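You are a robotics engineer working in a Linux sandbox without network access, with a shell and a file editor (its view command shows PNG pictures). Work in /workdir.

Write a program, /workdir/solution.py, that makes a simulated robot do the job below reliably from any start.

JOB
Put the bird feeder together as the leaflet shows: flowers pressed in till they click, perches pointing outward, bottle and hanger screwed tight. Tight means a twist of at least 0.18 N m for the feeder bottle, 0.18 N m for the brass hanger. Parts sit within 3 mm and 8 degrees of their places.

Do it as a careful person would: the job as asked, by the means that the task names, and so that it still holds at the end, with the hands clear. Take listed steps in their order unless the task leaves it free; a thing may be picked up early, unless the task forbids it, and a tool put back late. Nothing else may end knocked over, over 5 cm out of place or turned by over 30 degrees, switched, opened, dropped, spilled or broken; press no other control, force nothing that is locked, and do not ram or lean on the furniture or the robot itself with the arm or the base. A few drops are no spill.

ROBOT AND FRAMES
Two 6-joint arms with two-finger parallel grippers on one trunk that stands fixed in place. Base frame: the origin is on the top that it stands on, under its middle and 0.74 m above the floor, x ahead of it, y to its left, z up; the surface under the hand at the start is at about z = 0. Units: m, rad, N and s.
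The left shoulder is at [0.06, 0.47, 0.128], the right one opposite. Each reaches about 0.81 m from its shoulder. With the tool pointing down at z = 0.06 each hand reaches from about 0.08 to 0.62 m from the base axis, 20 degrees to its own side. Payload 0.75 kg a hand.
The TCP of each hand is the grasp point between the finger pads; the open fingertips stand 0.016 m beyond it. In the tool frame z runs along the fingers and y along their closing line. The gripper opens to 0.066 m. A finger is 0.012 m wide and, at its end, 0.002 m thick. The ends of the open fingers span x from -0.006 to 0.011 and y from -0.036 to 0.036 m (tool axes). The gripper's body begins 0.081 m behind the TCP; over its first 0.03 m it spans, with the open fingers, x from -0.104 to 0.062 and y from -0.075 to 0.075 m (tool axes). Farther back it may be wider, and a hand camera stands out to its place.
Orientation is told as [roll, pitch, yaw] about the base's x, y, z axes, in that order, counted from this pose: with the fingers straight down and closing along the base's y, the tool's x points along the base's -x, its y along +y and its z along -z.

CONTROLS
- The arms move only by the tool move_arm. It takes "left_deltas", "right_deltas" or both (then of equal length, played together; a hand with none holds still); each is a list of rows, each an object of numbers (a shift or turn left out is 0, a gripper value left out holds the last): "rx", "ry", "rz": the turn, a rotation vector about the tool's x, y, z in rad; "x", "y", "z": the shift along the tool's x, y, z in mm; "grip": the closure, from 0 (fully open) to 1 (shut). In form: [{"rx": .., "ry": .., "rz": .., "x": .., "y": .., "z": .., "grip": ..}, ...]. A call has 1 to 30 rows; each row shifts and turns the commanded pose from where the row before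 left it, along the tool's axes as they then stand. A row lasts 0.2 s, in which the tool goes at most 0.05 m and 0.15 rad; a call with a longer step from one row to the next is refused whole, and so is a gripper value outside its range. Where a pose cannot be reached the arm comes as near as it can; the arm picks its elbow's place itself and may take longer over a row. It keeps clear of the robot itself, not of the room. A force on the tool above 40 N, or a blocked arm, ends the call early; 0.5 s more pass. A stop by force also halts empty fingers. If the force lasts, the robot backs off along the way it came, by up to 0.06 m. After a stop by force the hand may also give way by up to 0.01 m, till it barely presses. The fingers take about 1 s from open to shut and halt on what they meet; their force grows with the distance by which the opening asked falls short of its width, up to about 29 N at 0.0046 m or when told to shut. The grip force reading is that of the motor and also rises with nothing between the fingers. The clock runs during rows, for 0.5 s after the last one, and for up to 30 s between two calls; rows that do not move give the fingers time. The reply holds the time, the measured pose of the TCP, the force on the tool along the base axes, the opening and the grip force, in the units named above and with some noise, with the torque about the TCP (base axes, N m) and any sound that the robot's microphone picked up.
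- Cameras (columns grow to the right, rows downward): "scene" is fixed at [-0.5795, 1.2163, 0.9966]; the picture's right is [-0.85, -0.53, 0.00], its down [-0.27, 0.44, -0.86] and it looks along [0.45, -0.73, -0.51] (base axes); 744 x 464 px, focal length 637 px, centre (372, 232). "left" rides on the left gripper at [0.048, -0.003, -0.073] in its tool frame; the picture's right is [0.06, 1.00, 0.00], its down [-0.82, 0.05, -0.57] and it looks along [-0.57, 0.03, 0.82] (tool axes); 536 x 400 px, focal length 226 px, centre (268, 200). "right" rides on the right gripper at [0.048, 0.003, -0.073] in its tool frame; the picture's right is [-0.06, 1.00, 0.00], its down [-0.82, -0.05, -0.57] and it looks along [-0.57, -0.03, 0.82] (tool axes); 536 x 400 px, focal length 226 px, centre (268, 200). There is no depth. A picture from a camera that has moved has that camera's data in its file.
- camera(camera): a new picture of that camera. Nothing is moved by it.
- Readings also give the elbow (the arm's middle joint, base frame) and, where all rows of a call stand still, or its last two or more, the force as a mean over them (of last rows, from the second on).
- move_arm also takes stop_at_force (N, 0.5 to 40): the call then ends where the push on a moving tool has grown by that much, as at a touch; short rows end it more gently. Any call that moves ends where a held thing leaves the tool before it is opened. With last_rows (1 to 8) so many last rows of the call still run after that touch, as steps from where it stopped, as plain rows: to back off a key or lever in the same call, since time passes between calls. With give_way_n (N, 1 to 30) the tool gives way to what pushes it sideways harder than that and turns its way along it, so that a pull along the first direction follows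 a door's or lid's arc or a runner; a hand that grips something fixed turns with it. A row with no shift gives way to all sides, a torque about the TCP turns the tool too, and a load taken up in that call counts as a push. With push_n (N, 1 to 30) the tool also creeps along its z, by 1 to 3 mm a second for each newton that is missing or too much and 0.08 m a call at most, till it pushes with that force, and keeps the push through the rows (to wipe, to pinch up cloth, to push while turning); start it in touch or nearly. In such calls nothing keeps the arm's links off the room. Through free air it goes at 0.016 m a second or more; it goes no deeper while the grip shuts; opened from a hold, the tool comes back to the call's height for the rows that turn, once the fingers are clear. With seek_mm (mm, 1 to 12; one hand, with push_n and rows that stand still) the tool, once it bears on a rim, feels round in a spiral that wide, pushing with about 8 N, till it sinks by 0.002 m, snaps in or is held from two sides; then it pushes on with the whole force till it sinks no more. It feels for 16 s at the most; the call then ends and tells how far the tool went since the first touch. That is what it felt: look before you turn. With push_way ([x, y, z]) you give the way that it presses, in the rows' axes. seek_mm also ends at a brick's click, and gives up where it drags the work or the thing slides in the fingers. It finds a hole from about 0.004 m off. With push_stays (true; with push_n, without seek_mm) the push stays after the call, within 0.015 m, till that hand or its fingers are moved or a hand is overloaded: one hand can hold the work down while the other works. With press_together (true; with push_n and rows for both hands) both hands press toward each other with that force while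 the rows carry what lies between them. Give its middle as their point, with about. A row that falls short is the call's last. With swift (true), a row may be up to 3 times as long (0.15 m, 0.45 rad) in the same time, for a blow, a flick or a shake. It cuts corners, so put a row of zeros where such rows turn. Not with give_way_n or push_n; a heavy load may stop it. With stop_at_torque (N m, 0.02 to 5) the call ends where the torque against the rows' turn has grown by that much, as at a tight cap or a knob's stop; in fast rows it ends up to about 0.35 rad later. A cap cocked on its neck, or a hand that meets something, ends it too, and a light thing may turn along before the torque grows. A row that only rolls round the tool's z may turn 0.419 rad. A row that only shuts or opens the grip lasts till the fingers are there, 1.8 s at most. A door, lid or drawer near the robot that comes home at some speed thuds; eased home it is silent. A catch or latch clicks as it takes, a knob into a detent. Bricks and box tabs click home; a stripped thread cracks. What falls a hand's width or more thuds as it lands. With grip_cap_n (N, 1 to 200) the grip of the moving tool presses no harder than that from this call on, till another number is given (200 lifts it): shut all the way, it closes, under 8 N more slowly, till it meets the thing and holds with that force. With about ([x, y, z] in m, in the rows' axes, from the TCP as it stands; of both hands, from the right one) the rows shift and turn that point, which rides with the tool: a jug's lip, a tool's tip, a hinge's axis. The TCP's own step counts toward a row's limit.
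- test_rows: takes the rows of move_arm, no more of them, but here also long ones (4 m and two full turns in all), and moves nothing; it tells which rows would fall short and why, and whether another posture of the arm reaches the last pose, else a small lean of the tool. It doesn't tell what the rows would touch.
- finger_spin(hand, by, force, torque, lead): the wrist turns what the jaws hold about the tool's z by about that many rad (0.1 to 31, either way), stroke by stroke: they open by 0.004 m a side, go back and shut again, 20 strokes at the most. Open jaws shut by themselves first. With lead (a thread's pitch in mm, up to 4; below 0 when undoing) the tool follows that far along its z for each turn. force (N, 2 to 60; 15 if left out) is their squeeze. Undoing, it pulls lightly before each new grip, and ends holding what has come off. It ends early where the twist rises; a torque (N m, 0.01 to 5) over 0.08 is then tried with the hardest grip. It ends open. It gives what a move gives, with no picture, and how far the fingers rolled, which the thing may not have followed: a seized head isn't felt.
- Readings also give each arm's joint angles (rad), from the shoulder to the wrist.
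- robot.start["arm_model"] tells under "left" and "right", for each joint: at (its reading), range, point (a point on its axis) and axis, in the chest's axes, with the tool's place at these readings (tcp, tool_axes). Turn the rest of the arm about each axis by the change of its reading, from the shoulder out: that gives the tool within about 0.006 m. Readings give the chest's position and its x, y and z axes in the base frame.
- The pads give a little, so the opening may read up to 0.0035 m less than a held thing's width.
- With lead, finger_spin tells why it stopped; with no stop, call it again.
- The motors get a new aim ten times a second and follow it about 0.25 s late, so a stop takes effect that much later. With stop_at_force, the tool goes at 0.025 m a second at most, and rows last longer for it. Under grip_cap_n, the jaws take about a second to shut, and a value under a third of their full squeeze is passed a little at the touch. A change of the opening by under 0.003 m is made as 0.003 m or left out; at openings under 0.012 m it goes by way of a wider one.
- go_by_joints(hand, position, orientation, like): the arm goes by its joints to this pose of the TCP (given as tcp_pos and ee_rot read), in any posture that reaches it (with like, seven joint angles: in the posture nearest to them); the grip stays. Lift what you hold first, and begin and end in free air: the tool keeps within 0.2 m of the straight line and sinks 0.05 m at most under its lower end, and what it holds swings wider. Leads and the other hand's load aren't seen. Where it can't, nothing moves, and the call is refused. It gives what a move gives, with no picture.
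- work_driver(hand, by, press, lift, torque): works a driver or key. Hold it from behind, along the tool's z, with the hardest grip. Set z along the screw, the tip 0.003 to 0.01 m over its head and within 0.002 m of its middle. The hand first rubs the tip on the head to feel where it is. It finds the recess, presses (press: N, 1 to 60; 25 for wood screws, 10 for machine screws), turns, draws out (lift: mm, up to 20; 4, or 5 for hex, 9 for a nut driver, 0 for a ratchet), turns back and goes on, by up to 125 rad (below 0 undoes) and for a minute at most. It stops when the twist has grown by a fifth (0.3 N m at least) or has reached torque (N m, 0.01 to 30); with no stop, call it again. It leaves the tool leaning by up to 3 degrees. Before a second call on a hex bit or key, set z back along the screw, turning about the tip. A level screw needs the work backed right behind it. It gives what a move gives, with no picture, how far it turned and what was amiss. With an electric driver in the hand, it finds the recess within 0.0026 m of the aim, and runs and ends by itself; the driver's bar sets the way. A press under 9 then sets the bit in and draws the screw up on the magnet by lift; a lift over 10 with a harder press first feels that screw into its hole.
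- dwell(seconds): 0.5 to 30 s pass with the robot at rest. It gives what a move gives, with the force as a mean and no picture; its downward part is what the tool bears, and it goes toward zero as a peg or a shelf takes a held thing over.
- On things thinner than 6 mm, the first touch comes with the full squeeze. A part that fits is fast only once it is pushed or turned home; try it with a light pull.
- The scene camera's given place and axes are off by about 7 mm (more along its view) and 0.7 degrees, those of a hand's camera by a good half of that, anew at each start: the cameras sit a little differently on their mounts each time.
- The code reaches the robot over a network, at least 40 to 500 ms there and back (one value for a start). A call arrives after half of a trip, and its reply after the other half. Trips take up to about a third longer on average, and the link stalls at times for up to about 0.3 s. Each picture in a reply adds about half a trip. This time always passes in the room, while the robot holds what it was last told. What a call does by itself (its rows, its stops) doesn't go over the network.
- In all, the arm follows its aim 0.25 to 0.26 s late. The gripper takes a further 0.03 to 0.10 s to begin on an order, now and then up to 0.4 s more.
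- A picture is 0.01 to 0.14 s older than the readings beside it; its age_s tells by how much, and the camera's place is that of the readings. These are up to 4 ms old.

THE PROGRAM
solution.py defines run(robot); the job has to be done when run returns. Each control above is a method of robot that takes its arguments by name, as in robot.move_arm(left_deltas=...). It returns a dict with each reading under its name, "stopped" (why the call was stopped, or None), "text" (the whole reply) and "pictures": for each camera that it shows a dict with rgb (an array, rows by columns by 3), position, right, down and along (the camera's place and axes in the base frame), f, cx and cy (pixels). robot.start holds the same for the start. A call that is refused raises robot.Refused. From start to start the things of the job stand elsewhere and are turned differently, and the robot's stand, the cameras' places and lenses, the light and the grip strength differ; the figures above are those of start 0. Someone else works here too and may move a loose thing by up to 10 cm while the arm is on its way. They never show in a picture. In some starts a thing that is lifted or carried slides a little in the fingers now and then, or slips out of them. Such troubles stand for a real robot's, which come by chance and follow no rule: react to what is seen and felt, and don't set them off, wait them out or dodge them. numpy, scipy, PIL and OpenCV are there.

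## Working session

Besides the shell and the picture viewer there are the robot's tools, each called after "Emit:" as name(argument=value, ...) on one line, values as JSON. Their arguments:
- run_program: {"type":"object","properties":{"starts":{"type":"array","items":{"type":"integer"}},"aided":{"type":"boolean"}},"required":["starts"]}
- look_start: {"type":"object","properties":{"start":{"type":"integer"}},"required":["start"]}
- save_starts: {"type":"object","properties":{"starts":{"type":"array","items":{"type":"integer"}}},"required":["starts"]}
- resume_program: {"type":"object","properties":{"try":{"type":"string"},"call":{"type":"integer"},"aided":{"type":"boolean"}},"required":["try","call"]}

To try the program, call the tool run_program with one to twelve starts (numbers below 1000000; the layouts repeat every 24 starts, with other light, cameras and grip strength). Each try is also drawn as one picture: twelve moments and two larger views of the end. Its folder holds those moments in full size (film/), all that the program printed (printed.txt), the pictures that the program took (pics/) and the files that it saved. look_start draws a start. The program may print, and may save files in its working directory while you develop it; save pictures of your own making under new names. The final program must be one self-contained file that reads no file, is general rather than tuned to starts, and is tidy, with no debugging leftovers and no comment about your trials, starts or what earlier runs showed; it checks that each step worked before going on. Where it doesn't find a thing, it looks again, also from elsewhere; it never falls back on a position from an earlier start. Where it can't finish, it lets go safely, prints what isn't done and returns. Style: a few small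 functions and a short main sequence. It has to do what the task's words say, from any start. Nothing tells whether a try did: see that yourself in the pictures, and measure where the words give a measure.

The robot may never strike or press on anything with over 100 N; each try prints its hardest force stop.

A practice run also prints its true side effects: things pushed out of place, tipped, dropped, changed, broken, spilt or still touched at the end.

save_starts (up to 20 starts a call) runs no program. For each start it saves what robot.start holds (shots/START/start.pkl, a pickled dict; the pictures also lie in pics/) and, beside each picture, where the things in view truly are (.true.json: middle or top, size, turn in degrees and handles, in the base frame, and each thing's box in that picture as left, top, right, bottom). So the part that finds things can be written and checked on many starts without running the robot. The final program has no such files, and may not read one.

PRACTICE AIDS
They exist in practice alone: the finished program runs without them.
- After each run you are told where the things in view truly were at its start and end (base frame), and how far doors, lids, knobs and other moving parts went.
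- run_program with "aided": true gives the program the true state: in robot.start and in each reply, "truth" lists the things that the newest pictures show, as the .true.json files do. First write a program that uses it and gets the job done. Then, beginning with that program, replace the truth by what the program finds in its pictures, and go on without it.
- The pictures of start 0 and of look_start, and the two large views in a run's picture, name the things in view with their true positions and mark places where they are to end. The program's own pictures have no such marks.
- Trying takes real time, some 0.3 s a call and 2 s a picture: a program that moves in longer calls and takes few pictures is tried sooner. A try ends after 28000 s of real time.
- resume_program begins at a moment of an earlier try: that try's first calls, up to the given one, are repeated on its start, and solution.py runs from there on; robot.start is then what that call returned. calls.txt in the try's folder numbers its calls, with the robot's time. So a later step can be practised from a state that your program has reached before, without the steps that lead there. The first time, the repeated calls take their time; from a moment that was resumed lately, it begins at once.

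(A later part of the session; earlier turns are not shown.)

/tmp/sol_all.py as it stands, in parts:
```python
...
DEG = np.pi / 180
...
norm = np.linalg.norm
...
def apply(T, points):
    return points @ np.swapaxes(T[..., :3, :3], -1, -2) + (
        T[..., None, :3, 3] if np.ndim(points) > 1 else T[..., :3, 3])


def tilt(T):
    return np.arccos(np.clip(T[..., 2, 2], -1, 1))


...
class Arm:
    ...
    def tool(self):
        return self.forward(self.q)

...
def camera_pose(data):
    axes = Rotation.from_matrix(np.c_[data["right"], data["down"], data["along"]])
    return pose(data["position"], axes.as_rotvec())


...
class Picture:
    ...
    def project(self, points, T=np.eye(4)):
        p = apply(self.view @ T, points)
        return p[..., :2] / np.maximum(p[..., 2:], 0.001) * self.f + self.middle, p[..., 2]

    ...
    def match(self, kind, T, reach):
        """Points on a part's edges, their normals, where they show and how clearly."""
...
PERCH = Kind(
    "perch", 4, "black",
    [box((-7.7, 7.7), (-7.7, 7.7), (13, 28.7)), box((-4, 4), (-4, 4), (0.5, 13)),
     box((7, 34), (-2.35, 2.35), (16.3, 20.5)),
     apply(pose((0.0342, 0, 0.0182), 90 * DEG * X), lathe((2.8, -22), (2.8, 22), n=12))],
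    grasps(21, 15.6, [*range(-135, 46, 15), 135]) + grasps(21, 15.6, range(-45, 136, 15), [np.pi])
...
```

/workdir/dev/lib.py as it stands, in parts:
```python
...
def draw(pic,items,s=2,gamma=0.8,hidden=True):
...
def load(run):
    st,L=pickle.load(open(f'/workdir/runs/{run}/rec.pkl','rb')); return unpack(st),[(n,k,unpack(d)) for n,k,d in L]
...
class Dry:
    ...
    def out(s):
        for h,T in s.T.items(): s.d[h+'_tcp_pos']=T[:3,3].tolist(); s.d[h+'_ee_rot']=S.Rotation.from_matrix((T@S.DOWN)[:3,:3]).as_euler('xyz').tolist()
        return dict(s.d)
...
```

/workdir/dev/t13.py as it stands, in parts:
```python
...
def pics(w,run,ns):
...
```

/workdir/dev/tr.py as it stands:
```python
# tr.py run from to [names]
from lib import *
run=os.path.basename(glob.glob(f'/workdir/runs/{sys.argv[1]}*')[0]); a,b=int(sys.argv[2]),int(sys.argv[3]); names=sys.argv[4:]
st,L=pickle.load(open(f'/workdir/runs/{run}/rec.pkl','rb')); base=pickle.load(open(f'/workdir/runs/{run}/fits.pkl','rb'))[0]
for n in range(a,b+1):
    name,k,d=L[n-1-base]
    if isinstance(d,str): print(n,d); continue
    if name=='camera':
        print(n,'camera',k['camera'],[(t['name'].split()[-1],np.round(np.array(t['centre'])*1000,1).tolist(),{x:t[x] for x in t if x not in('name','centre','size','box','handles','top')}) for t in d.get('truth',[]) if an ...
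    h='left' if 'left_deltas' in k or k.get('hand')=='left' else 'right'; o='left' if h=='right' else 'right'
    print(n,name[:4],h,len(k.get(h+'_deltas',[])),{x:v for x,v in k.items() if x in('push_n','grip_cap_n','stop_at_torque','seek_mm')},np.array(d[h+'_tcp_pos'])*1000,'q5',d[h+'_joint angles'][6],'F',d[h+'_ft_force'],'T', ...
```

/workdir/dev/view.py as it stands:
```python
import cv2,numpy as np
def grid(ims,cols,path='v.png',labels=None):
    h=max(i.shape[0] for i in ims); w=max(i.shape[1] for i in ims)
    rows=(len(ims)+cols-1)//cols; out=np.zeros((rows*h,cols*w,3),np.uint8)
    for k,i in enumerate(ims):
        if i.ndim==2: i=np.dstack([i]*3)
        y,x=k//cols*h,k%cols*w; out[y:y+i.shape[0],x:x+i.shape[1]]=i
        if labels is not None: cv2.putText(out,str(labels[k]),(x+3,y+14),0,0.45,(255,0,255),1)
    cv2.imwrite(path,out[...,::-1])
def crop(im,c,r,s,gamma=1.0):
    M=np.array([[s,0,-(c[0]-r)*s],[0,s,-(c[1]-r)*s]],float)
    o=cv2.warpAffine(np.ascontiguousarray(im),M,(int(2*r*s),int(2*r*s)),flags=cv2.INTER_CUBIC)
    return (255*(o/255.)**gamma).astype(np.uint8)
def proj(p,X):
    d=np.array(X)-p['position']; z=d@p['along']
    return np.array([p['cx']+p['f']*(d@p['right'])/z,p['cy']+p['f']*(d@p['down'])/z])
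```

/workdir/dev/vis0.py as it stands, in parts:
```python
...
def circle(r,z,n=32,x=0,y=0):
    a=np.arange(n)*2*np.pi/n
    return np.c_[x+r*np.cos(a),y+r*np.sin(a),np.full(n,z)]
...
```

View /workdir/v.png

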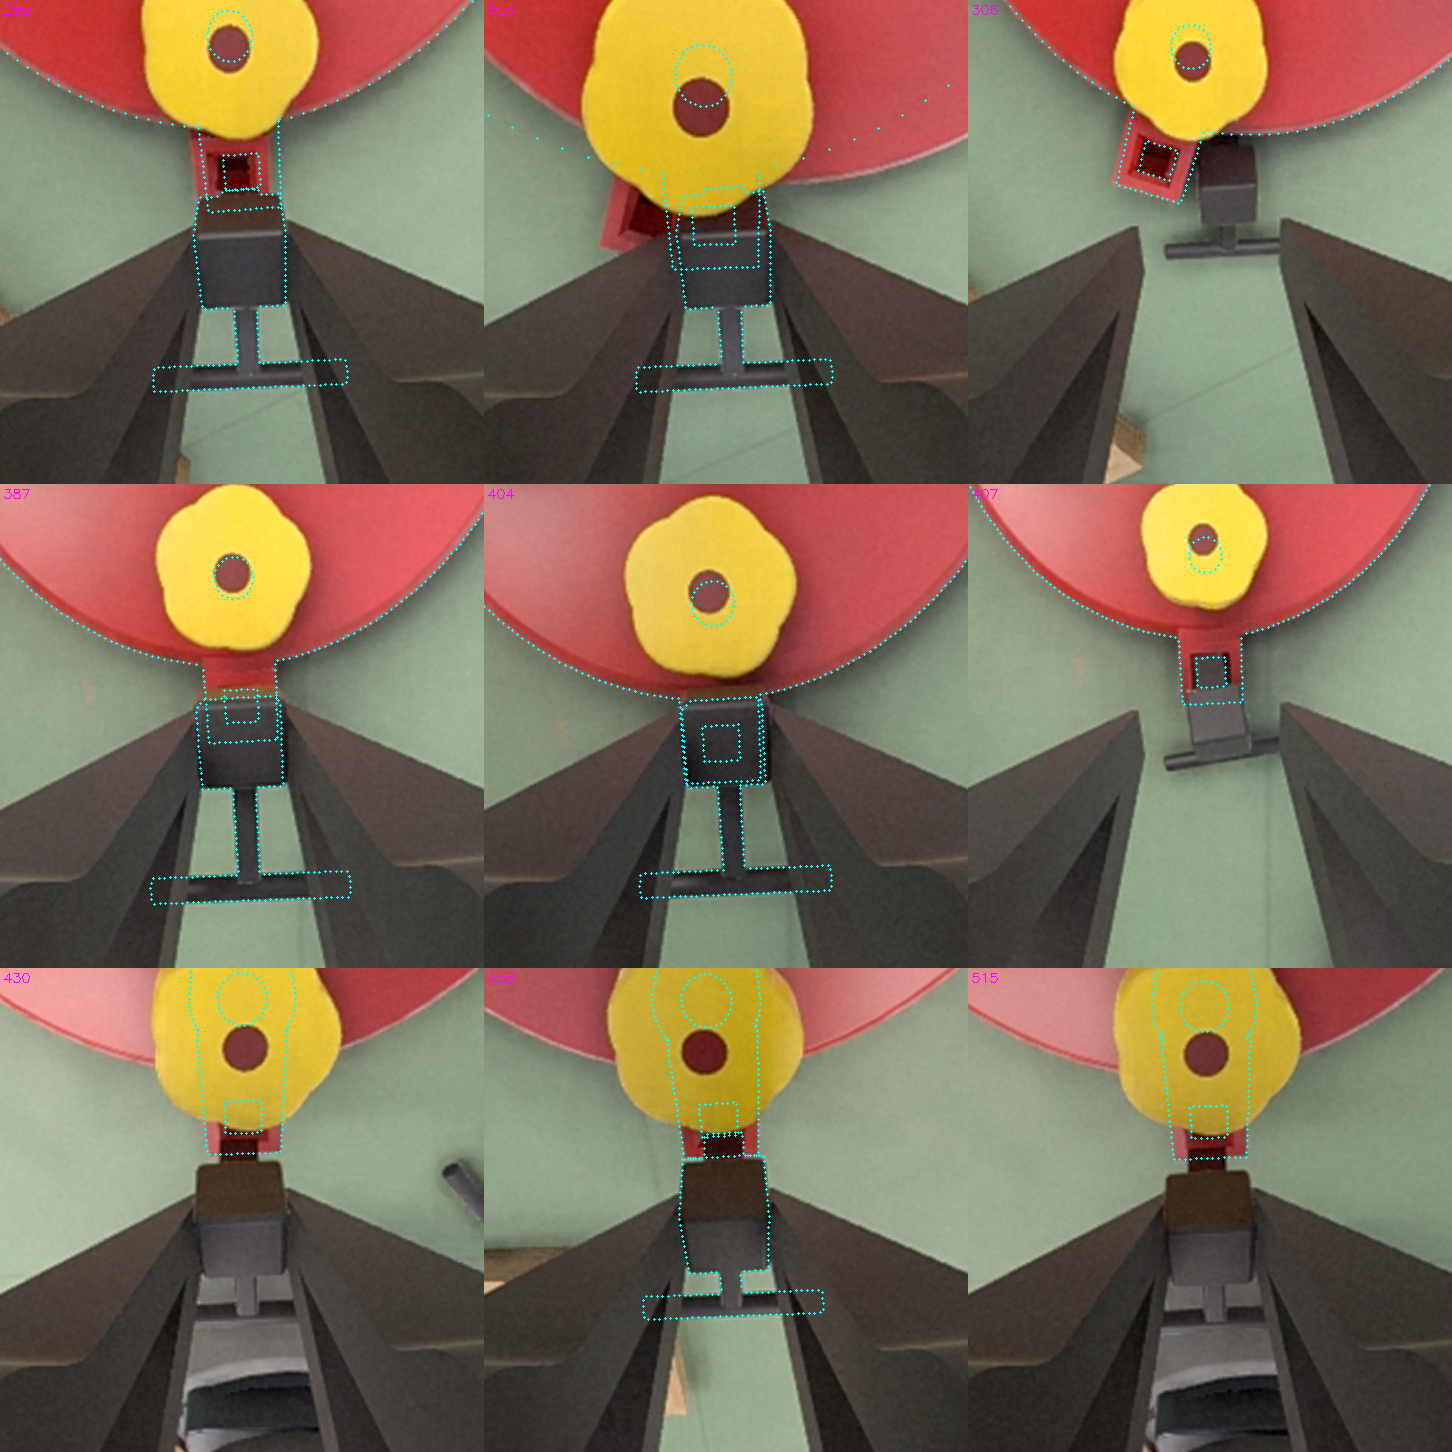

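```bash
cd /workdir/dev && cat > t21.py <<'E'
from t13 import *
run='026_start45'; st,L=load(run); base,F=pickle.load(open(f'../runs/{run}/fits.pkl','rb'))
_,(w,)=ck(run+'/ck_perch1.pkl')
for n in (376,380,387,404,407):
    n=max(i+1 for i,x in enumerate(L) if x[0]=='camera' and i+1<=n)
    p,=pics(w,run,[n]); print(n,'tool',p.tool[:3,3]*1000,'z',p.tool[:3,2])
    for t in L[n-1][2]['truth']:
        if 'dish' in t['name'] or (t['name'].endswith('perch') and norm(np.array(t['centre'])[:2]-p.tool[:2,3])<.05): print('   true',t['name'],t['centre'],t['yaw'],t['tilt'],t['size'])
    for f in F:
        if f[0]==n and f[1] in('perch','dish'):
            T=p.eye@f[2]; k=getattr(S,f[1].upper()); print('   fit',f[1],apply(T,k.centre)*1000,round(tilt(T)/DEG),round(f[3],2),round(f[4]))
E
python t21.py; python tr.py 026_start45 378 405 | cut -c1-170
```

```text
376 tool [347.    -84.628 100.345] z [-0.185  0.178 -0.967]
   true feeder dish [0.201, 0.011, 0.022] -179.0 0 [0.178, 0.178, 0.044]
   true black perch [0.331, -0.063, 0.008] -32.0 26 [0.045, 0.044, 0.029]
   fit perch [330.205 -65.736   8.08 ] 26 0.76 89
   fit perch [331.047 -66.173  12.11 ] 166 0.52 60
   fit perch [328.246 -64.404  14.048] 0 0.49 61
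   fit perch [330.194 -65.725   8.081] 26 0.77 90
   fit perch [331.063 -66.176  12.076] 166 0.52 60
   fit perch [330.238 -65.733   7.336] 26 0.76 89
379 tool [351.798 -80.091  56.52 ] z [-0.544  0.345 -0.764]
   true feeder dish [0.201, 0.011, 0.022] -179.0 0 [0.178, 0.178, 0.044]
   true black perch [0.331, -0.063, 0.008] -32.0 26 [0.045, 0.044, 0.029]
   fit perch [330.338 -66.014   7.731] 26 0.79 97
387 tool [202.194 -75.65   71.363] z [ 0.007  0.257 -0.966]
   true feeder dish [0.201, 0.011, 0.022] -179.0 0 [0.178, 0.178, 0.044]
   true black perch [0.203, -0.082, 0.054] -89.0 0 [0.045, 0.044, 0.029]
   fit perch [202.382 -83.737  54.834] 1 0.72 69
   fit perch [202.345 -86.688  49.376] 4 0.84 79
   fit dish [200.839   9.483  22.887] 0 0.7 238
404 tool [203.056 -71.147  57.387] z [ 0.     0.339 -0.941]
   true feeder dish [0.201, 0.012, 0.022] -179.0 0 [0.178, 0.178, 0.044]
   true black perch [0.204, -0.076, 0.037] -89.0 6 [0.045, 0.044, 0.029]
   fit perch [203.217 -79.954  32.406] 2 0.71 64
   fit perch [203.2   -80.867  30.45 ] 2 0.76 69
   fit dish [200.576  10.742  22.731] 0 0.71 258
407 tool [202.154 -85.695  92.881] z [-0.008  0.335 -0.942]
   true feeder dish [0.201, 0.012, 0.022] -179.0 0 [0.178, 0.178, 0.044]
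   true black perch [0.205, -0.083, 0.018] -82.0 59 [0.045, 0.044, 0.029]
   fit dish [200.718  10.981  22.778] 0 0.74 242
378 move right 7 {} [353.7 -75.7  60.3] q5 1.154 F [-10.5, -7.4, -1.3] T [0.05, -0.43, -0.17] op 0.0278 | [299.1 474.1 299.9] [-0.2, 0.2, -0.5] 0.01
379 camera right []
380 move right 6 {} [342.3 -66.4  44.4] q5 1.145 F [4.8, 3.2, -0.7] T [0.0, 0.03, -0.01] op 0.0278 | [299.1 474.1 299.9] [0.5, 0.1, -0.3] 0.01
381 move right 4 {} [342.6 -67.1  43.7] q5 1.147 F [2.9, 2.9, 0.0] T [-0.04, -0.1, -0.1] op 0.0278 | [299.1 474.1 299.9] [0.1, 0.5, 0.5] 0.0
382 move right 4 {} [341.6 -66.5  44.3] q5 1.143 F [4.1, 3.9, 0.1] T [-0.1, 0.18, 0.11] op 0.0278 | [299.  474.1 299.9] [0.8, 0.2, 0.4] -0.02
383 move right 7 {} [332.9 -60.8  30.8] q5 1.131 F [6.4, 6.4, -0.4] T [0.03, -0.06, -0.1] op 0.0278 | [299.  474.1 299.9] [0.9, 0.6, -0.8] 0.0
384 move right 2 {'grip_cap_n': 200} [332.8 -61.   30.8] q5 1.131 F [5.3, 4.2, -0.4] T [0.02, -0.06, -0.06] op 0.0148 | [299.  474.1 300. ] [1.3, 0.1, 0.5] 0.01
385 move right 7 {} [332.7 -62.3  42.1] q5 1.155 F [2.9, 2.2, -1.8] T [0.02, 0.07, 0.05] op 0.0148 | [299.  474.1 300. ] [0.1, 0.1, 0.5] -0.02
386 move right 25 {} [201.6 -72.2  74.1] q5 2.737 F [-0.4, -0.5, -2.1] T [0.34, -0.09, -0.08] op 0.0148 | [299.  474.1 300. ] [1.0, 0.2, 0.2] -0.01
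387 camera right []
388 move right 7 {} [202.8 -70.8  69.4] q5 2.656 F [3.2, 8.2, 0.1] T [-0.36, 0.23, 0.02] op 0.0148 | [299.  474.1 300. ] [0.7, 0.9, 0.3] -0.02
389 move right 4 {} [202.3 -72.1  69.1] q5 2.656 F [0.6, 4.3, 0.7] T [-0.37, 0.2, 0.07] op 0.0148 | [299.  474.1 300. ] [0.1, 0.2, 0.2] 0.01
390 move right 2 {} [202.1 -72.8  65.7] q5 2.656 F [-0.4, -1.5, 5.8] T [-0.33, 0.2, 0.11] op 0.0148 | [299.  474.1 300. ] [0.7, 0.5, -0.4] 0.0
391 move right 2 {} [202.3 -72.1  64.5] q5 2.656 F [-0.8, -0.2, 6.6] T [-0.38, 0.2, 0.08] op 0.0148 | [299.  474.1 300. ] [0.9, -1.1, 0.6] -0.03
392 move right 2 {} [202.7 -71.7  63.7] q5 2.656 F [2.5, 1.6, 7.8] T [-0.36, 0.12, 0.09] op 0.0148 | [299.  474.1 300. ] [0.0, 1.1, -0.4] 0.0
393 move right 2 {} [202.9 -71.4  61.4] q5 2.653 F [1.1, 3.4, 7.4] T [-0.44, 0.19, 0.12] op 0.0148 | [299.  474.1 300. ] [0.0, -0.3, 0.2] 0.0
394 move right 2 {} [203.2 -71.3  60.4] q5 2.653 F [1.5, 0.6, 9.1] T [-0.42, 0.13, 0.13] op 0.0148 | [299.  474.1 300. ] [0.6, -0.2, 1.0] -0.02
395 move right 2 {} [203.2 -70.9  60.2] q5 2.649 F [3.6, 5.6, 12.9] T [-0.5, 0.15, 0.16] op 0.0148 | [299.  474.1 300. ] [0.8, -0.1, 0.3] -0.05
396 move right 2 {} [203.3 -70.2  59.8] q5 2.641 F [4.0, 4.1, 17.6] T [-0.45, 0.24, 0.13] op 0.0148 | [299.  474.1 300. ] [0.8, 0.2, 0.7] -0.02
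397 move right 11 {} [203.  -70.8  59.8] q5 2.641 F [-1.1, -3.1, 13.6] T [-0.37, 0.16, 0.19] op 0.0148 | [299.  474.1 300. ] [0.4, -0.4, 0.8] -0.02
398 move right 2 {} [203.1 -70.3  60. ] q5 2.641 F [-0.4, -0.1, 12.0] T [-0.39, 0.17, 0.1] op 0.0148 | [299.  474.1 300.1] [0.4, -0.1, -0.6] 0.0
399 move right 2 {} [203.3 -69.8  59.9] q5 2.639 F [-0.5, -1.7, 13.6] T [-0.45, 0.19, 0.12] op 0.0148 | [299.  474.1 300.1] [-0.3, -0.3, -0.6] 0.05
400 move right 11 {} [202.7 -68.5  60. ] q5 2.635 F [-0.4, -0.7, 13.4] T [-0.34, 0.14, 0.15] op 0.0148 | [299.  474.1 300.1] [0.2, -0.1, 0.5] 0.05
401 move right 2 {} [202.8 -68.   60.3] q5 2.635 F [-0.3, -1.5, 10.3] T [-0.36, 0.15, 0.1] op 0.0148 | [298.9 474.1 300.1] [-0.1, -0.1, -0.4] -0.02
402 move right 2 {} [203.1 -67.8  60.1] q5 2.635 F [-1.6, -1.8, 11.4] T [-0.42, 0.18, 0.15] op 0.0148 | [298.9 474.1 300.1] [0.3, 0.0, 0.5] 0.0
403 move right 2 {} [203.2 -67.7  60.3] q5 2.641 F [0.0, -1.2, -4.3] T [0.47, -0.21, -0.1] op 0.0148 | [298.9 474.1 300.1] [0.8, -0.6, -0.4] -0.02
404 camera right []
405 move right 2 {'grip_cap_n': 200} [202.2 -67.4  60.6] q5 2.637 F [0.0, 3.4, -1.4] T [0.06, -0.15, 0.02] op 0.0268 | [298.9 474.1 300.1] [0.4, 0.3, 0.2] -0.02
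```

```bash
cd /workdir && for r in runs/02[3-6]*; do echo "== $r"; grep " over \|SETBACK\|CHECKPOINT \(perch\|seal\|bottle\|moat\|hanger\)\| lower " $r/out.txt | awk '/CHECKPOINT/{k=$3} k ~ /perch/ && / lower / {printf "%s", "L" $0 "\n"} k ~ /perch/ && / over /{print}' | sed 's/^L#[0-9]* lower/   L/' | cut -c1-80 | paste -sd' ' | sed 's/#[0-9]* over/\n      OVER/g; s/  */ /g' | cut -c1-230; done 2>&1 | head -90
```

```text
== runs/023_start38
 L [1.28 1.28 9.13] [3.9, 4.3, 15.4] L [ 0.96 -0.17 0.08] [4.4, 3.9, 6.0] 
 OVER [ 0.68 -0.01 -0.28] [ 0.03 -0.34 0.62] L [ 1.57 -1.36 7.99] [2.8, 9.2, 15.3] 
 OVER [ 1.1 -0.53 8.61] [-0.22 0.17 1.62] L [ 1.89 -0.28 -0.89] [1.3, 4.1, 6.7] 
 OVER [ 1.77 -0.33 -0.86] [-0.28 0.02 0.47] L [ 0.12 0.61 11.43] [2.6, -2.4, 11.9] L [-0.09 -0.45 11.49] [2.5, -4.3, 16.8] L [ 0.08 -0.06 10.98] [1.8, -3.3, 10.8] L [ 0.1 0.72 11.71] [2.9, -7.5, 14.2] L [-0.29 -1.02 11.45] [3.7, -
 OVER [0.4 0.2 1.96] [-0.03 -0.74 0.6 ] L [ 0.08 -0.16 0.41] [1.1, -2.6, 5.9] 
 OVER [0.07 0.65 1.03] [0.54 0.1 0.14]
== runs/023_start40
 L [ 0.03 -0.1 0.55] [1.1, 2.3, 9.2] 
 OVER [ 0.29 -0.3 0.66] [-0.16 -0.51 0.02] L [-2.24 -1.02 11.66] [0.6, 5.5, 13.6] L [-0.51 -3.17 9.29] [-1.0, 1.3, 17.0] L [ 0.6 -0.79 11.52] [0.3, 4.5, 13.0] L [-0.27 0.4 8.81] [-0.5, -0.7, 18.7] 
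 OVER [0.36 3.28 9.41] [0.41 0.35 3.7 ] L [ 0.46 -4.75 8.07] [-1.2, 3.1, 19.2] 
 OVER [-2.03 -4.04 11.12] [-1.38 0.29 1.55] L [-0.99 -0.28 11.71] [1.3, 6.2, 13.7] L [-0.75 -0.79 11.91] [1.3, 2.5, 13.1] L [ 1.96 -0.06 11.96] [0.4, 1.6, 11.8] L [-0.6 0.15 11.59] [0.5, 4.8, 14.6] L [-1.44 -0.87 12.08] [-0.4, 2.2
 OVER [1.35 3.34 0.26] [ 1.21 -1.4 4.04] L [-0.63 0.6 0.59] [2.3, 5.5, 5.4] 
 OVER [0.31 0.73 0.27] [ 0.56 -0.73 -1. ] L [ 0.01 -0.53 -0.47] [2.7, 6.2, 8.0] 
 OVER [ 0.34 -0.09 -0.13] [ 1.11 -0.01 0.02]
== runs/023_start41
 L [-0.82 -0.43 10.3 ] [0.7, 4.0, 16.2] L [-0.48 -0.53 11.36] [1.0, 3.0, 10.5] L [0.27 0.29 0.98] [1.1, 4.8, 9.0] 
 OVER [ 0.56 -0.48 0.77] [0.61 0.07 0.39] L [ 0.17 -1.22 11.97] [-1.8, 3.5, 11.5] L [ 0.61 -0.22 1. ] [-2.3, 4.1, 16.5] 
 OVER [ 1.07 -0.2 1.43] [-0.37 -0.99 0.11] L [-1.54 -0.67 9.42] [-0.6, -1.6, 10.9] L [-2.77 -0.23 9.88] [1.4, 2.5, 11.7] L [ 2.57 -0.03 0.29] [1.3, -0.5, 5.1] 
 OVER [ 1.21 -0.2 -0.34] [-0.04 1.77 -0.37] L [-1. 1.84 10.66] [0.1, 1.2, 10.8] L [ 2.2 -0.07 0.82] [3.7, 6.7, 5.8] 
 OVER [ 2.5 -0.51 0.91] [-1.7 -0.58 -0.72]
== runs/024_start44

== runs/024_start52
 L [ 0.06 -0.01 9.75] [2.5, -0.4, 10.6] 0 L [ 1.28 0.01 -0.24] [2.7, 0.8, 7.2] 0.004 
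 OVER [-0.38 -0.61 0.16] [ 0.24 -0.55 -5.07] L [-0.07 0.02 0.83] [0.3, 4.2, 10.3] 0 
 OVER [-1.33 -0.04 1.32] [-0.4 0.02 0.79] L [-0.28 0.31 0.49] [-2.2, -5.9, 4.4] 0 
 OVER [-0.63 1.6 0.67] [0.2 0.13 3.49] L [-0.33 -0.28 0.74] [0.5, 3.2, 6.2] 0 
 OVER [1.1 0.4 1.19] [-0.13 -0.26 0.13]
== runs/024_start65
 L [0.05 0.16 0.38] [0.1, 3.7, 9.0] 0 
 OVER [-0.44 0.89 0.43] [ 0.74 -0.42 0.48] L [-1.03 0.13 0.7 ] [1.3, -1.3, 7.2] 0 
 OVER [-1.09 0.27 2.34] [-0.24 0.18 0.09] L [-1.33 0.62 9.83] [3.2, 6.2, 13.7] 0 L [-0.45 -0.5 0.58] [-1.0, -1.7, 4.9] 0.004 
 OVER [-0.61 0.59 1.57] [ 0.25 -0.83 -0.62] L [ 1. -0.54 0.95] [3.9, 11.0, 8.4] 0 L [0.96 0.47 0.38] [2.9, 7.7, 8.0] 0 L [ 0.26 -0.27 0.58] [2.4, 8.3, 8.5] 0 
 OVER [ 0.04 -0.55 2.05] [-0.71 0.31 -1.06]
== runs/025_start33
 L [-1.41 -0.22 1.91] [10.2, 12.4, 13.3] 0 
 OVER [-1.29 0.21 2.85] [-0.58 0.39 -0.12] L [ 0.02 -0.12 1.01] [2.5, 9.5, 10.1] 0 
 OVER [-0.91 0.45 1.54] [ 0.16 -0.51 -0.98] L [ 0.49 -0.84 0.94] [2.2, -2.5, 5.7] 0 
 OVER [ 0.62 -0.57 0.05] [0.01 0.04 0.02] L [-1.11 -0.38 0.12] [1.6, -1.8, 8.4] 0 
 OVER [-0.69 -0.36 -0.32] [-0.23 0.5 -0.18]
== runs/025_start46
 L [-0.42 1.26 4.94] [1.2, -1.8, 15.0] 0 
 OVER [0.69 1.72 4.81] [ 0.12 -0.18 0.36] L [0.3 0.1 4.39] [1.9, 0.9, 14.6] 0 
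 OVER [1.66 1.4 3.56] [-0.57 0.44 0.68] L [-0.68 0.84 0.59] [0.6, -2.3, 11.5] 0 
 OVER [-0.97 0.43 1.17] [-0.48 -0.31 -0.05] L [0.06 0.13 8.17] [0.6, -2.7, 15.2] 0 L [-0.28 -0.24 7.84] [1.1, -3.0, 13.9] 0.004 L [-1.14 -1.4 7.39] [1.4, -3.5, 13.7] 0.006 
 OVER [-0.31 -0.62 7.96] [-0.64 0.79 -0.02] L [-0.02 0.13 8.25] [2.0, -6.1, 18.1] 0 L [-0.26 -0.35 8.02] [3.1, -9.0, 16.0] 0.004 L [-1.13 -2.12 7.97] [1.5, -3.5, 13.6] 0.006 
 OVER [ 0.09 -0.73 8.32] [-0.63 0.31 -0.05] L [ 0.44 -0.27 7.68] [4.4, -10.4, 14.5] 0 L [ 0.37 -0.73 7.57] [1.8, -7.5, 15.2] 0.004 L [-0.72 -2.46 7.52] [1.3, -2.2, 12.1] 0.006 
 OVER [ 0.14 -0.41 7.88] [-1.06 0.77 0.69] L [0.08 0.35 9.04] [1.3, -1.8, 12.4] 0 L [ 0.14 -0.08 8.23] [-3.3, 3.0, 12.7] 0.004 L [-0.39 -1.8 7.78] [-1.2, 2.0, 13.0] 0.006 
 OVER [ 0.36 -0.34 8.64] [-1.1 0.06 0.92] L [-1.41 -1.02 11.28] [0.8, -4.9, 11.9] 0 L [ 0.02 -1.02 8.39] [1.4, -7.3, 14.3] 0.004 L [-1.06 -3.46 8.03] [2.3, -7.0, 14.3] 0.006 
 OVER [ 0.11 -0.28 7.96] [-0.75 0.36 0.74] L [ 0.22 -1.17 9.48] [-1.0, -0.6, 9.5] 0 L [ 2.02 -3.59 8.65] [-1.2, 0.4, 10.5] 0.004 L [ 6.83 -7.06 9.63] [-2.4, 1.4, 10.8] 0.006 L [ 0.8 -0.14 8.45] [-1.3, -0.4, 14.0] 0 L [ 3.25 -2.33 
 OVER [ 1.13 -0.11 5.18] [0.23 0.25 0.2 ] L [ 1.06 -0.32 6.71] [-1.0, -1.2, 11.7] 0 L [ 2.81 -2.12 6.44] [-3.8, 3.5, 9.4] 0.004 L [ 7.19 -5.6 7.72] [-1.8, -2.9, 10.8] 0.006 
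 OVER [2.19 0.51 7.96] [-0.64 -2.34 1.9 ] L [ 1.05 -0.13 6.76] [2.1, -5.3, 12.5] 0 L [ 3.28 -2.26 6.99] [-3.4, 2.4, 10.7] 0.004 L [ 7.64 -4.95 7.8 ] [-2.2, 0.9, 11.3] 0.006 
 OVER [1.93 0.79 8.41] [-0.19 -2.78 2.82] L [-0.56 -0.35 10.17] [2.6, -1.6, 11.0] 0 L [0.96 0.44 9.11] [-0.7, 4.2, 12.5] 0.004 L [1.32 3.46 8.82] [5.0, -3.7, 14.6] 0.006 
 OVER [ 0.54 -0.53 9.09] [-0.17 0.06 -1. ] L [ 0.13 -0.31 10.05] [1.6, -2.9, 8.9] 0 L [1.55 0.42 9.42] [0.7, 1.6, 11.4] 0.004 L [2.43 2.52 9.13] [-6.8, 11.6, 9.2] 0.006 L [0.75 0.35 9.39] [0.2, 3.0, 13.2] 0 L [0.51 0.74 9.08] [-1.
 OVER [ 0.46 -0.41 8.9 ] [-0.07 0.31 -0.5 ] L [-0.42 1.21 11.55] [2.6, -2.8, 10.9] 0 L [ 1.68 2.04 10.4 ] [4.1, -1.0, 14.3] 0.004 L [ 2.97 4.38 10.14] [1.6, -1.6, 12.7] 0.006 L [-0.21 -0.72 9.85] [0.2, 1.1, 11.9] 0 L [ 0.8 -0.4 9.
 OVER [-0.61 -0.25 1.03] [-0.93 -0.42 -0.48] L [-1.39 -1. 11.02] [-2.3, 1.4, 10.4] 0 L [-0.19 -2.15 0.48] [1.0, -0.5, 7.7] 0.004 
 OVER [-0.45 -0.22 0.55] [-0.78 -0.44 1.92]
== runs/025_start68
 L [0.97 1.58 4.97] [0.9, -1.5, 10.4] 0 
 OVER [1.07 1.42 4.6 ] [ 0.58 -0.12 0.08] L [1.97 1.53 3.77] [5.7, 1.7, 14.0] 0 
 OVER [ 2.41 -0.01 3.03] [ 0.64 -0.01 -2.14] L [-1.32 0.27 14.47] [2.4, 3.5, 9.0] 0 L [ 0.9 1.71 13.53] [-2.5, -6.1, 11.4] 0.004 L [ 2.97 0.22 11.91] [0.5, 0.2, 13.3] 0.006 L [-0.26 0.35 12.97] [0.4, -0.9, 9.2] 0 L [ 1.55 0.96 11.
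 OVER [-0.53 -0.19 0.84] [-0.23 -0.6 -0.59] L [-0.19 -1.36 9.72] [0.6, -3.5, 10.1] 0 L [ 0.94 -0.78 0.8 ] [1.7, 1.5, 6.5] 0.004 
 OVER [ 1.82 -0.45 1.64] [-0.2 -0.98 0.86] L [-0.41 0.62 10.75] [4.2, 10.8, 17.5] 0 L [0.73 1.07 9.65] [3.4, 6.6, 15.9] 0.004 L [2.48 1.18 9.29] [-1.6, -4.1, 14.2] 0.006 L [ 0.49 0.47 11.09] [1.3, 3.1, 12.6] 0 L [ 0.89 0.56 10.2 ]
 OVER [-0.62 -0.3 1.58] [ 0.11 -0.51 0.41]
== runs/026_start42
 L [0.72 0.93 0.58] [2.3, 4.9, 13.6] 0 
 OVER [-0.33 0.24 1.32] [ 0.39 -0.14 -1.7 ] L [-0.69 -0.29 0.91] [-0.3, 4.2, 9.5] 0 
 OVER [ 0.04 -0.9 0.75] [-0.55 -0.4 -1.28] L [0.34 0.21 0.34] [10.0, 23.1, 12.5] 0 
 OVER [-0.63 1.04 1.73] [0.73 0.49 0.64] L [-0.02 -0.07 0.1 ] [0.9, 2.2, 8.7] 0 
 OVER [-0.25 -0.11 0.56] [ 0.3 -0.15 -0.25]
== runs/026_start43
 L [0.45 0.14 0.22] [0.6, 3.9, 5.5] 0 
 OVER [1.03 0.05 0.1 ] [ 0.49 0.03 -0.61] L [-0.17 -0. -0.13] [1.1, 2.1, 6.8] 0 
 OVER [ 0.42 0.04 -0.29] [-0.42 -0.16 -0.45] L [ 0.37 -0.11 0.26] [-1.0, -1.0, 6.7] 0 
 OVER [-0.11 -0.41 1.09] [-1.16 0.34 0.33] L [-0.2 -0.16 0.39] [8.7, 17.5, 9.1] 0 
 OVER [-0.06 0.15 2.08] [0.04 0.28 0.54]
== runs/026_start45
 L [-0.66 2.13 11.36] [1.5, 1.6, 11.0] 0 L [1.75 3.64 9.93] [2.9, 5.1, 12.9] 0.004 L [2.02 3.96 0.85] [-5.9, -10.5, 1.5] 0.006 
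 OVER [-0.33 2.42 1.31] [ 0.4 -0.83 1.26] L [1.16 0.03 0.74] [3.5, 4.6, 6.7] 0 
 OVER [ 1.03 -0.44 0.58] [ 0.15 -0.64 -0.7 ] L [-2.22 0.78 8.26] [4.0, 4.1, 17.6] 0 L [-2.93 0.95 8.39] [-0.5, -1.7, 13.6] 0.004 L [-5.36 0.93 8.62] [-1.6, -1.8, 11.4] 0.006 
 OVER [-4.92 1.72 6.45] [1.13 1.57 0.87] L [ 0.39 -0.1 0.18] [0.7, 4.0, 8.2] 0 
 OVER [ 0.62 -0.42 -0.14] [-0.48 -0.17 0.48] L [-0.77 -0.31 -0.36] [1.7, 5.4, 6.9] 0 
 OVER [-0.68 -0.42 0.01] [ 0.31 0.32 -0.21]
== runs/026_start47
 L [0.08 0.69 0.22] [2.6, 4.4, 6.2] 0 
 OVER [0.26 0.14 0.05] [ 0.23 -0.48 -0.51] L [-1.43 -1.17 1.37] [2.1, 7.6, 13.0] 0 
 OVER [-1.4 -0.06 1.5 ] [0. 0.05 0.71] L [ 0.32 -0.94 9.16] [3.6, -3.8, 11.4] 0 L [-0.44 -0.28 0.29] [2.6, -2.1, 6.6] 0.004 
 OVER [0.14 0.38 0.08] [-0.03 -0.58 0.23] L [-0.68 0.57 1. ] [0.9, -1.9, 9.4] 0 
 OVER [-0.57 -0.16 0.96] [ 0.16 0.24 -0.18]
```

```bash
cd /workdir/dev && cat > t22.py <<'E'
from lib import *; from sol import *
import re
for run in sorted(glob.glob('/workdir/runs/02[3-6]*')):
    st,L=pickle.load(open(run+'/rec.pkl','rb')); base,F=pickle.load(open(run+'/fits.pkl','rb'))
    for l in open(run+'/out.txt'):
        m=re.match(r'#(\d+) held (\w+) \[(.*?)\] \[(.*?)\] q (\S+) (\d+) (\d+)',l)
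        if not m: continue
        n=int(m[1]); a,b=int(m[6]),int(m[7])
        if b>1.125*a and float(m[5])>.27:
            d=L[n-1-base][2]; k=getattr(S,m[2].upper()); D=list(d['pictures'].values())[0]
            fs=[f for f in F if f[0]==n and f[1]==m[2]]
            c=[apply(camera_pose(D)@f[2],k.centre) for f in fs]
            print(run[-11:],l.strip()[:100])
E
python t22.py | cut -c1-130
```

```text
023_start38 #200 held flower [-0.12  0.03  0.33] [ 0.    4.93 -0.03] q 0.67 46 55 open 0.0264
023_start38 #705 held hanger [ 1.38  0.92 -1.31] [ 3.28  0.44 -2.86] q 0.57 85 104 open 0.0246
023_start40 #68 held flower [ 0.32 -0.48  0.85] [-0.03  0.07 -0.05] q 0.57 46 52 open 0.0264
023_start40 #86 held perch [-0.64 -0.06  1.18] [ 0.36 -1.45 -0.45] q 0.85 58 66 open 0.0149
023_start40 #234 held flower [2.06 0.13 0.54] [ 0.01  4.12 -0.07] q 0.63 41 51 open 0.0264
023_start40 #460 held flower [ 3.6  -0.01 -1.69] [0.   8.69 0.03] q 0.57 26 51 open 0.0264
023_start40 #515 held perch [0.28 0.03 0.84] [ 0.06 -1.42  0.22] q 0.72 56 65 open 0.0149
023_start40 #1085 held seal [ 0.11  0.46 -2.56] [ 4.31 -2.47  0.1 ] q 0.79 139 195 open 0.0479
023_start40 #1235 held moat [-0.07 -0.3   1.75] [  0.7  -33.51   1.9 ] q 0.84 44 225 open 0.0531
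023_start40 #1317 held moat [0.8  0.12 1.07] [0.09 5.48 0.79] q 0.29 58 77 open 0.0521
023_start41 #262 held perch [0.32 0.33 1.32] [ 0.41 -1.35  0.09] q 0.59 50 57 open 0.0147
023_start41 #417 held perch [0.68 0.11 1.02] [0.14 2.55 0.17] q 0.69 52 60 open 0.0147
023_start41 #436 held perch [0.5  0.31 0.96] [-0.09 -1.63  0.23] q 0.6 41 48 open 0.0147
023_start41 #633 held moat [-1.52 -0.48  1.53] [ -0.23 -36.34  -0.64] q 0.79 81 231 open 0.0522
023_start41 #662 held moat [0.92 0.01 4.54] [ -0.33 -18.33  -1.81] q 0.28 52 75 open 0.0522
024_start52 #94 held flower [0.87 0.31 1.85] [-0.28 -6.04 -0.74] q 0.49 28 35 open 0.0265
024_start52 #141 held flower [ 0.61  0.32 -1.3 ] [-0.4  2.1  0.2] q 0.65 48 56 open 0.0262
024_start52 #204 held flower [ 1.48  0.29 -0.88] [ 0.45  1.45 -0.18] q 0.61 43 50 open 0.0265
024_start52 #335 held perch [-2.41  0.02  1.35] [ 0.59 14.93 -1.67] q 0.54 39 44 open 0.0147
024_start65 #213 held flower [-0.48  0.31 -0.41] [-0.17  4.7   0.08] q 0.64 44 50 open 0.0267
024_start65 #336 held perch [0.09 0.21 1.85] [0.06 2.68 0.03] q 0.6 33 44 open 0.0149
024_start65 #351 held perch [0.4  0.   0.77] [0.07 1.91 0.03] q 0.49 29 37 open 0.0149
024_start65 #396 held perch [-1.02  0.06  3.41] [ 0.12  3.63 -0.06] q 0.81 39 56 open 0.0149
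024_start65 #629 held hanger [ 0.83  0.37 -2.04] [ 3.14  1.94 -0.88] q 0.61 96 117 open 0.0248
025_start33 #235 held perch [-1.1   0.61  3.75] [ 0.19 -6.39 -0.47] q 0.76 62 76 open 0.0149
025_start33 #403 held seal [-0.55 -0.04 -2.42] [-1.77 -2.73 -0.25] q 0.48 105 121 open 0.0471
025_start46 #214 held perch [-2.44 -0.47  4.47] [ 0.03 -3.55 -0.04] q 0.9 65 85 open 0.0147
025_start68 #72 held flower [-0.25  0.71  1.89] [-0.21  5.56 -0.28] q 0.57 38 45 open 0.0264
025_start68 #143 held flower [0.45 0.6  0.59] [-0.15  5.11 -0.25] q 0.55 38 44 open 0.0264
025_start68 #305 held perch [-2.7   0.41  4.33] [-0.21 -3.51  0.27] q 0.88 64 80 open 0.0148
025_start68 #541 held perch [-0.35  0.03  0.75] [ 0.12 -1.24 -0.22] q 0.47 30 35 open 0.0148
025_start68 #923 held moat [ 0.57 -0.43  0.1 ] [ 0.96  6.69 -0.36] q 0.9 103 256 open 0.0528
026_start42 #239 held flower [ 0.44 -0.19 -4.21] [ 0.01 14.28  0.26] q 0.54 26 41 open 0.0263
026_start43 #157 held flower [ 0.6  -0.56 -0.7 ] [-0.09  3.75 -0.14] q 0.61 41 47 open 0.0264
026_start43 #640 held hanger [ 0.71 -0.55  0.11] [-4.99  0.35  1.55] q 0.51 76 96 open 0.0245
026_start43 #677 held hanger [-5.61 -0.65 -1.29] [ -1.14 -11.4    1.83] q 0.34 27 32 open 0.0232
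026_start45 #352 held perch [-1.33 -0.23  1.65] [ 0.17 -2.02 -0.18] q 0.84 57 70 open 0.0148
026_start45 #387 held perch [-3.84 -0.33  4.76] [-0.46 -3.96 -0.34] q 0.84 69 79 open 0.0148
026_start45 #458 held perch [ 0.07 -0.13  1.41] [0.1  1.73 0.35] q 0.58 39 44 open 0.0148
026_start45 #782 held hanger [ 1.12  0.54 -2.15] [-0.41 -3.33  1.6 ] q 0.48 48 58 open 0.0247
026_start47 #113 held flower [ 1.21 -0.03 -0.93] [0.08 1.89 0.13] q 0.66 49 57 open 0.0264
026_start47 #452 held seal [-2.4   0.01 -6.71] [  0.08 -12.21  -0.57] q 0.52 105 120 open 0.0475
026_start55 #72 held perch [-0.65 -0.67 -0.21] [ 0.04 -0.12 -0.12] q 0.72 54 61 open 0.0149
026_start55 #314 held perch [-1.08 -0.04  3.13] [ 0.07  1.98 -0.55] q 0.76 51 64 open 0.0149
026_start55 #415 held perch [-2.95 -0.71  1.11] [-0.5   2.63  1.02] q 0.83 76 92 open 0.0149
026_start55 #435 held perch [-0.14 -0.63  1.21] [ 0.01 -1.65 -0.14] q 0.61 44 52 open 0.0149
```

```bash
cd /workdir/dev && cat > t23.py <<'E'
from t13 import *
ims=[]
for run,c,n in (('026_start45','perch1',387),('025_start68','perch0',305),('025_start46','perch0',214)):
    base,F=pickle.load(open(f'../runs/{run}/fits.pkl','rb'))
    _,(w,)=ck(f'{run}/ck_{c}.pkl'); p,=pics(w,run,[n])
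    fs=[f for f in F if f[0]==n and f[1]=='perch']
    for f in fs:
        T=p.eye@f[2]; s=5
        im=draw(p,[],s,.6,False)
        for col,P,N,*_ in [(None,)+e for e in p.match(PERCH,T,3)[1:]]: pass
        for P,N,E,C in p.match(PERCH,T,3)[1:]:
            for u in (p.project(P)[0]+.5)*s-.5: cv2.circle(im,tuple(np.round(u).astype(int)),1,(0,255,255),-1)
            for u,k in zip((E+.5)*s-.5,C):
                if k>.3: cv2.circle(im,tuple(np.round(u).astype(int)),1,(255,0,0),-1)
        ims.append(im[145*s:245*s,215*s:325*s])
grid(ims[::2]+ims[1::2],3,'/workdir/v.png')
E
python t23.py
```

```text
(no output)
```

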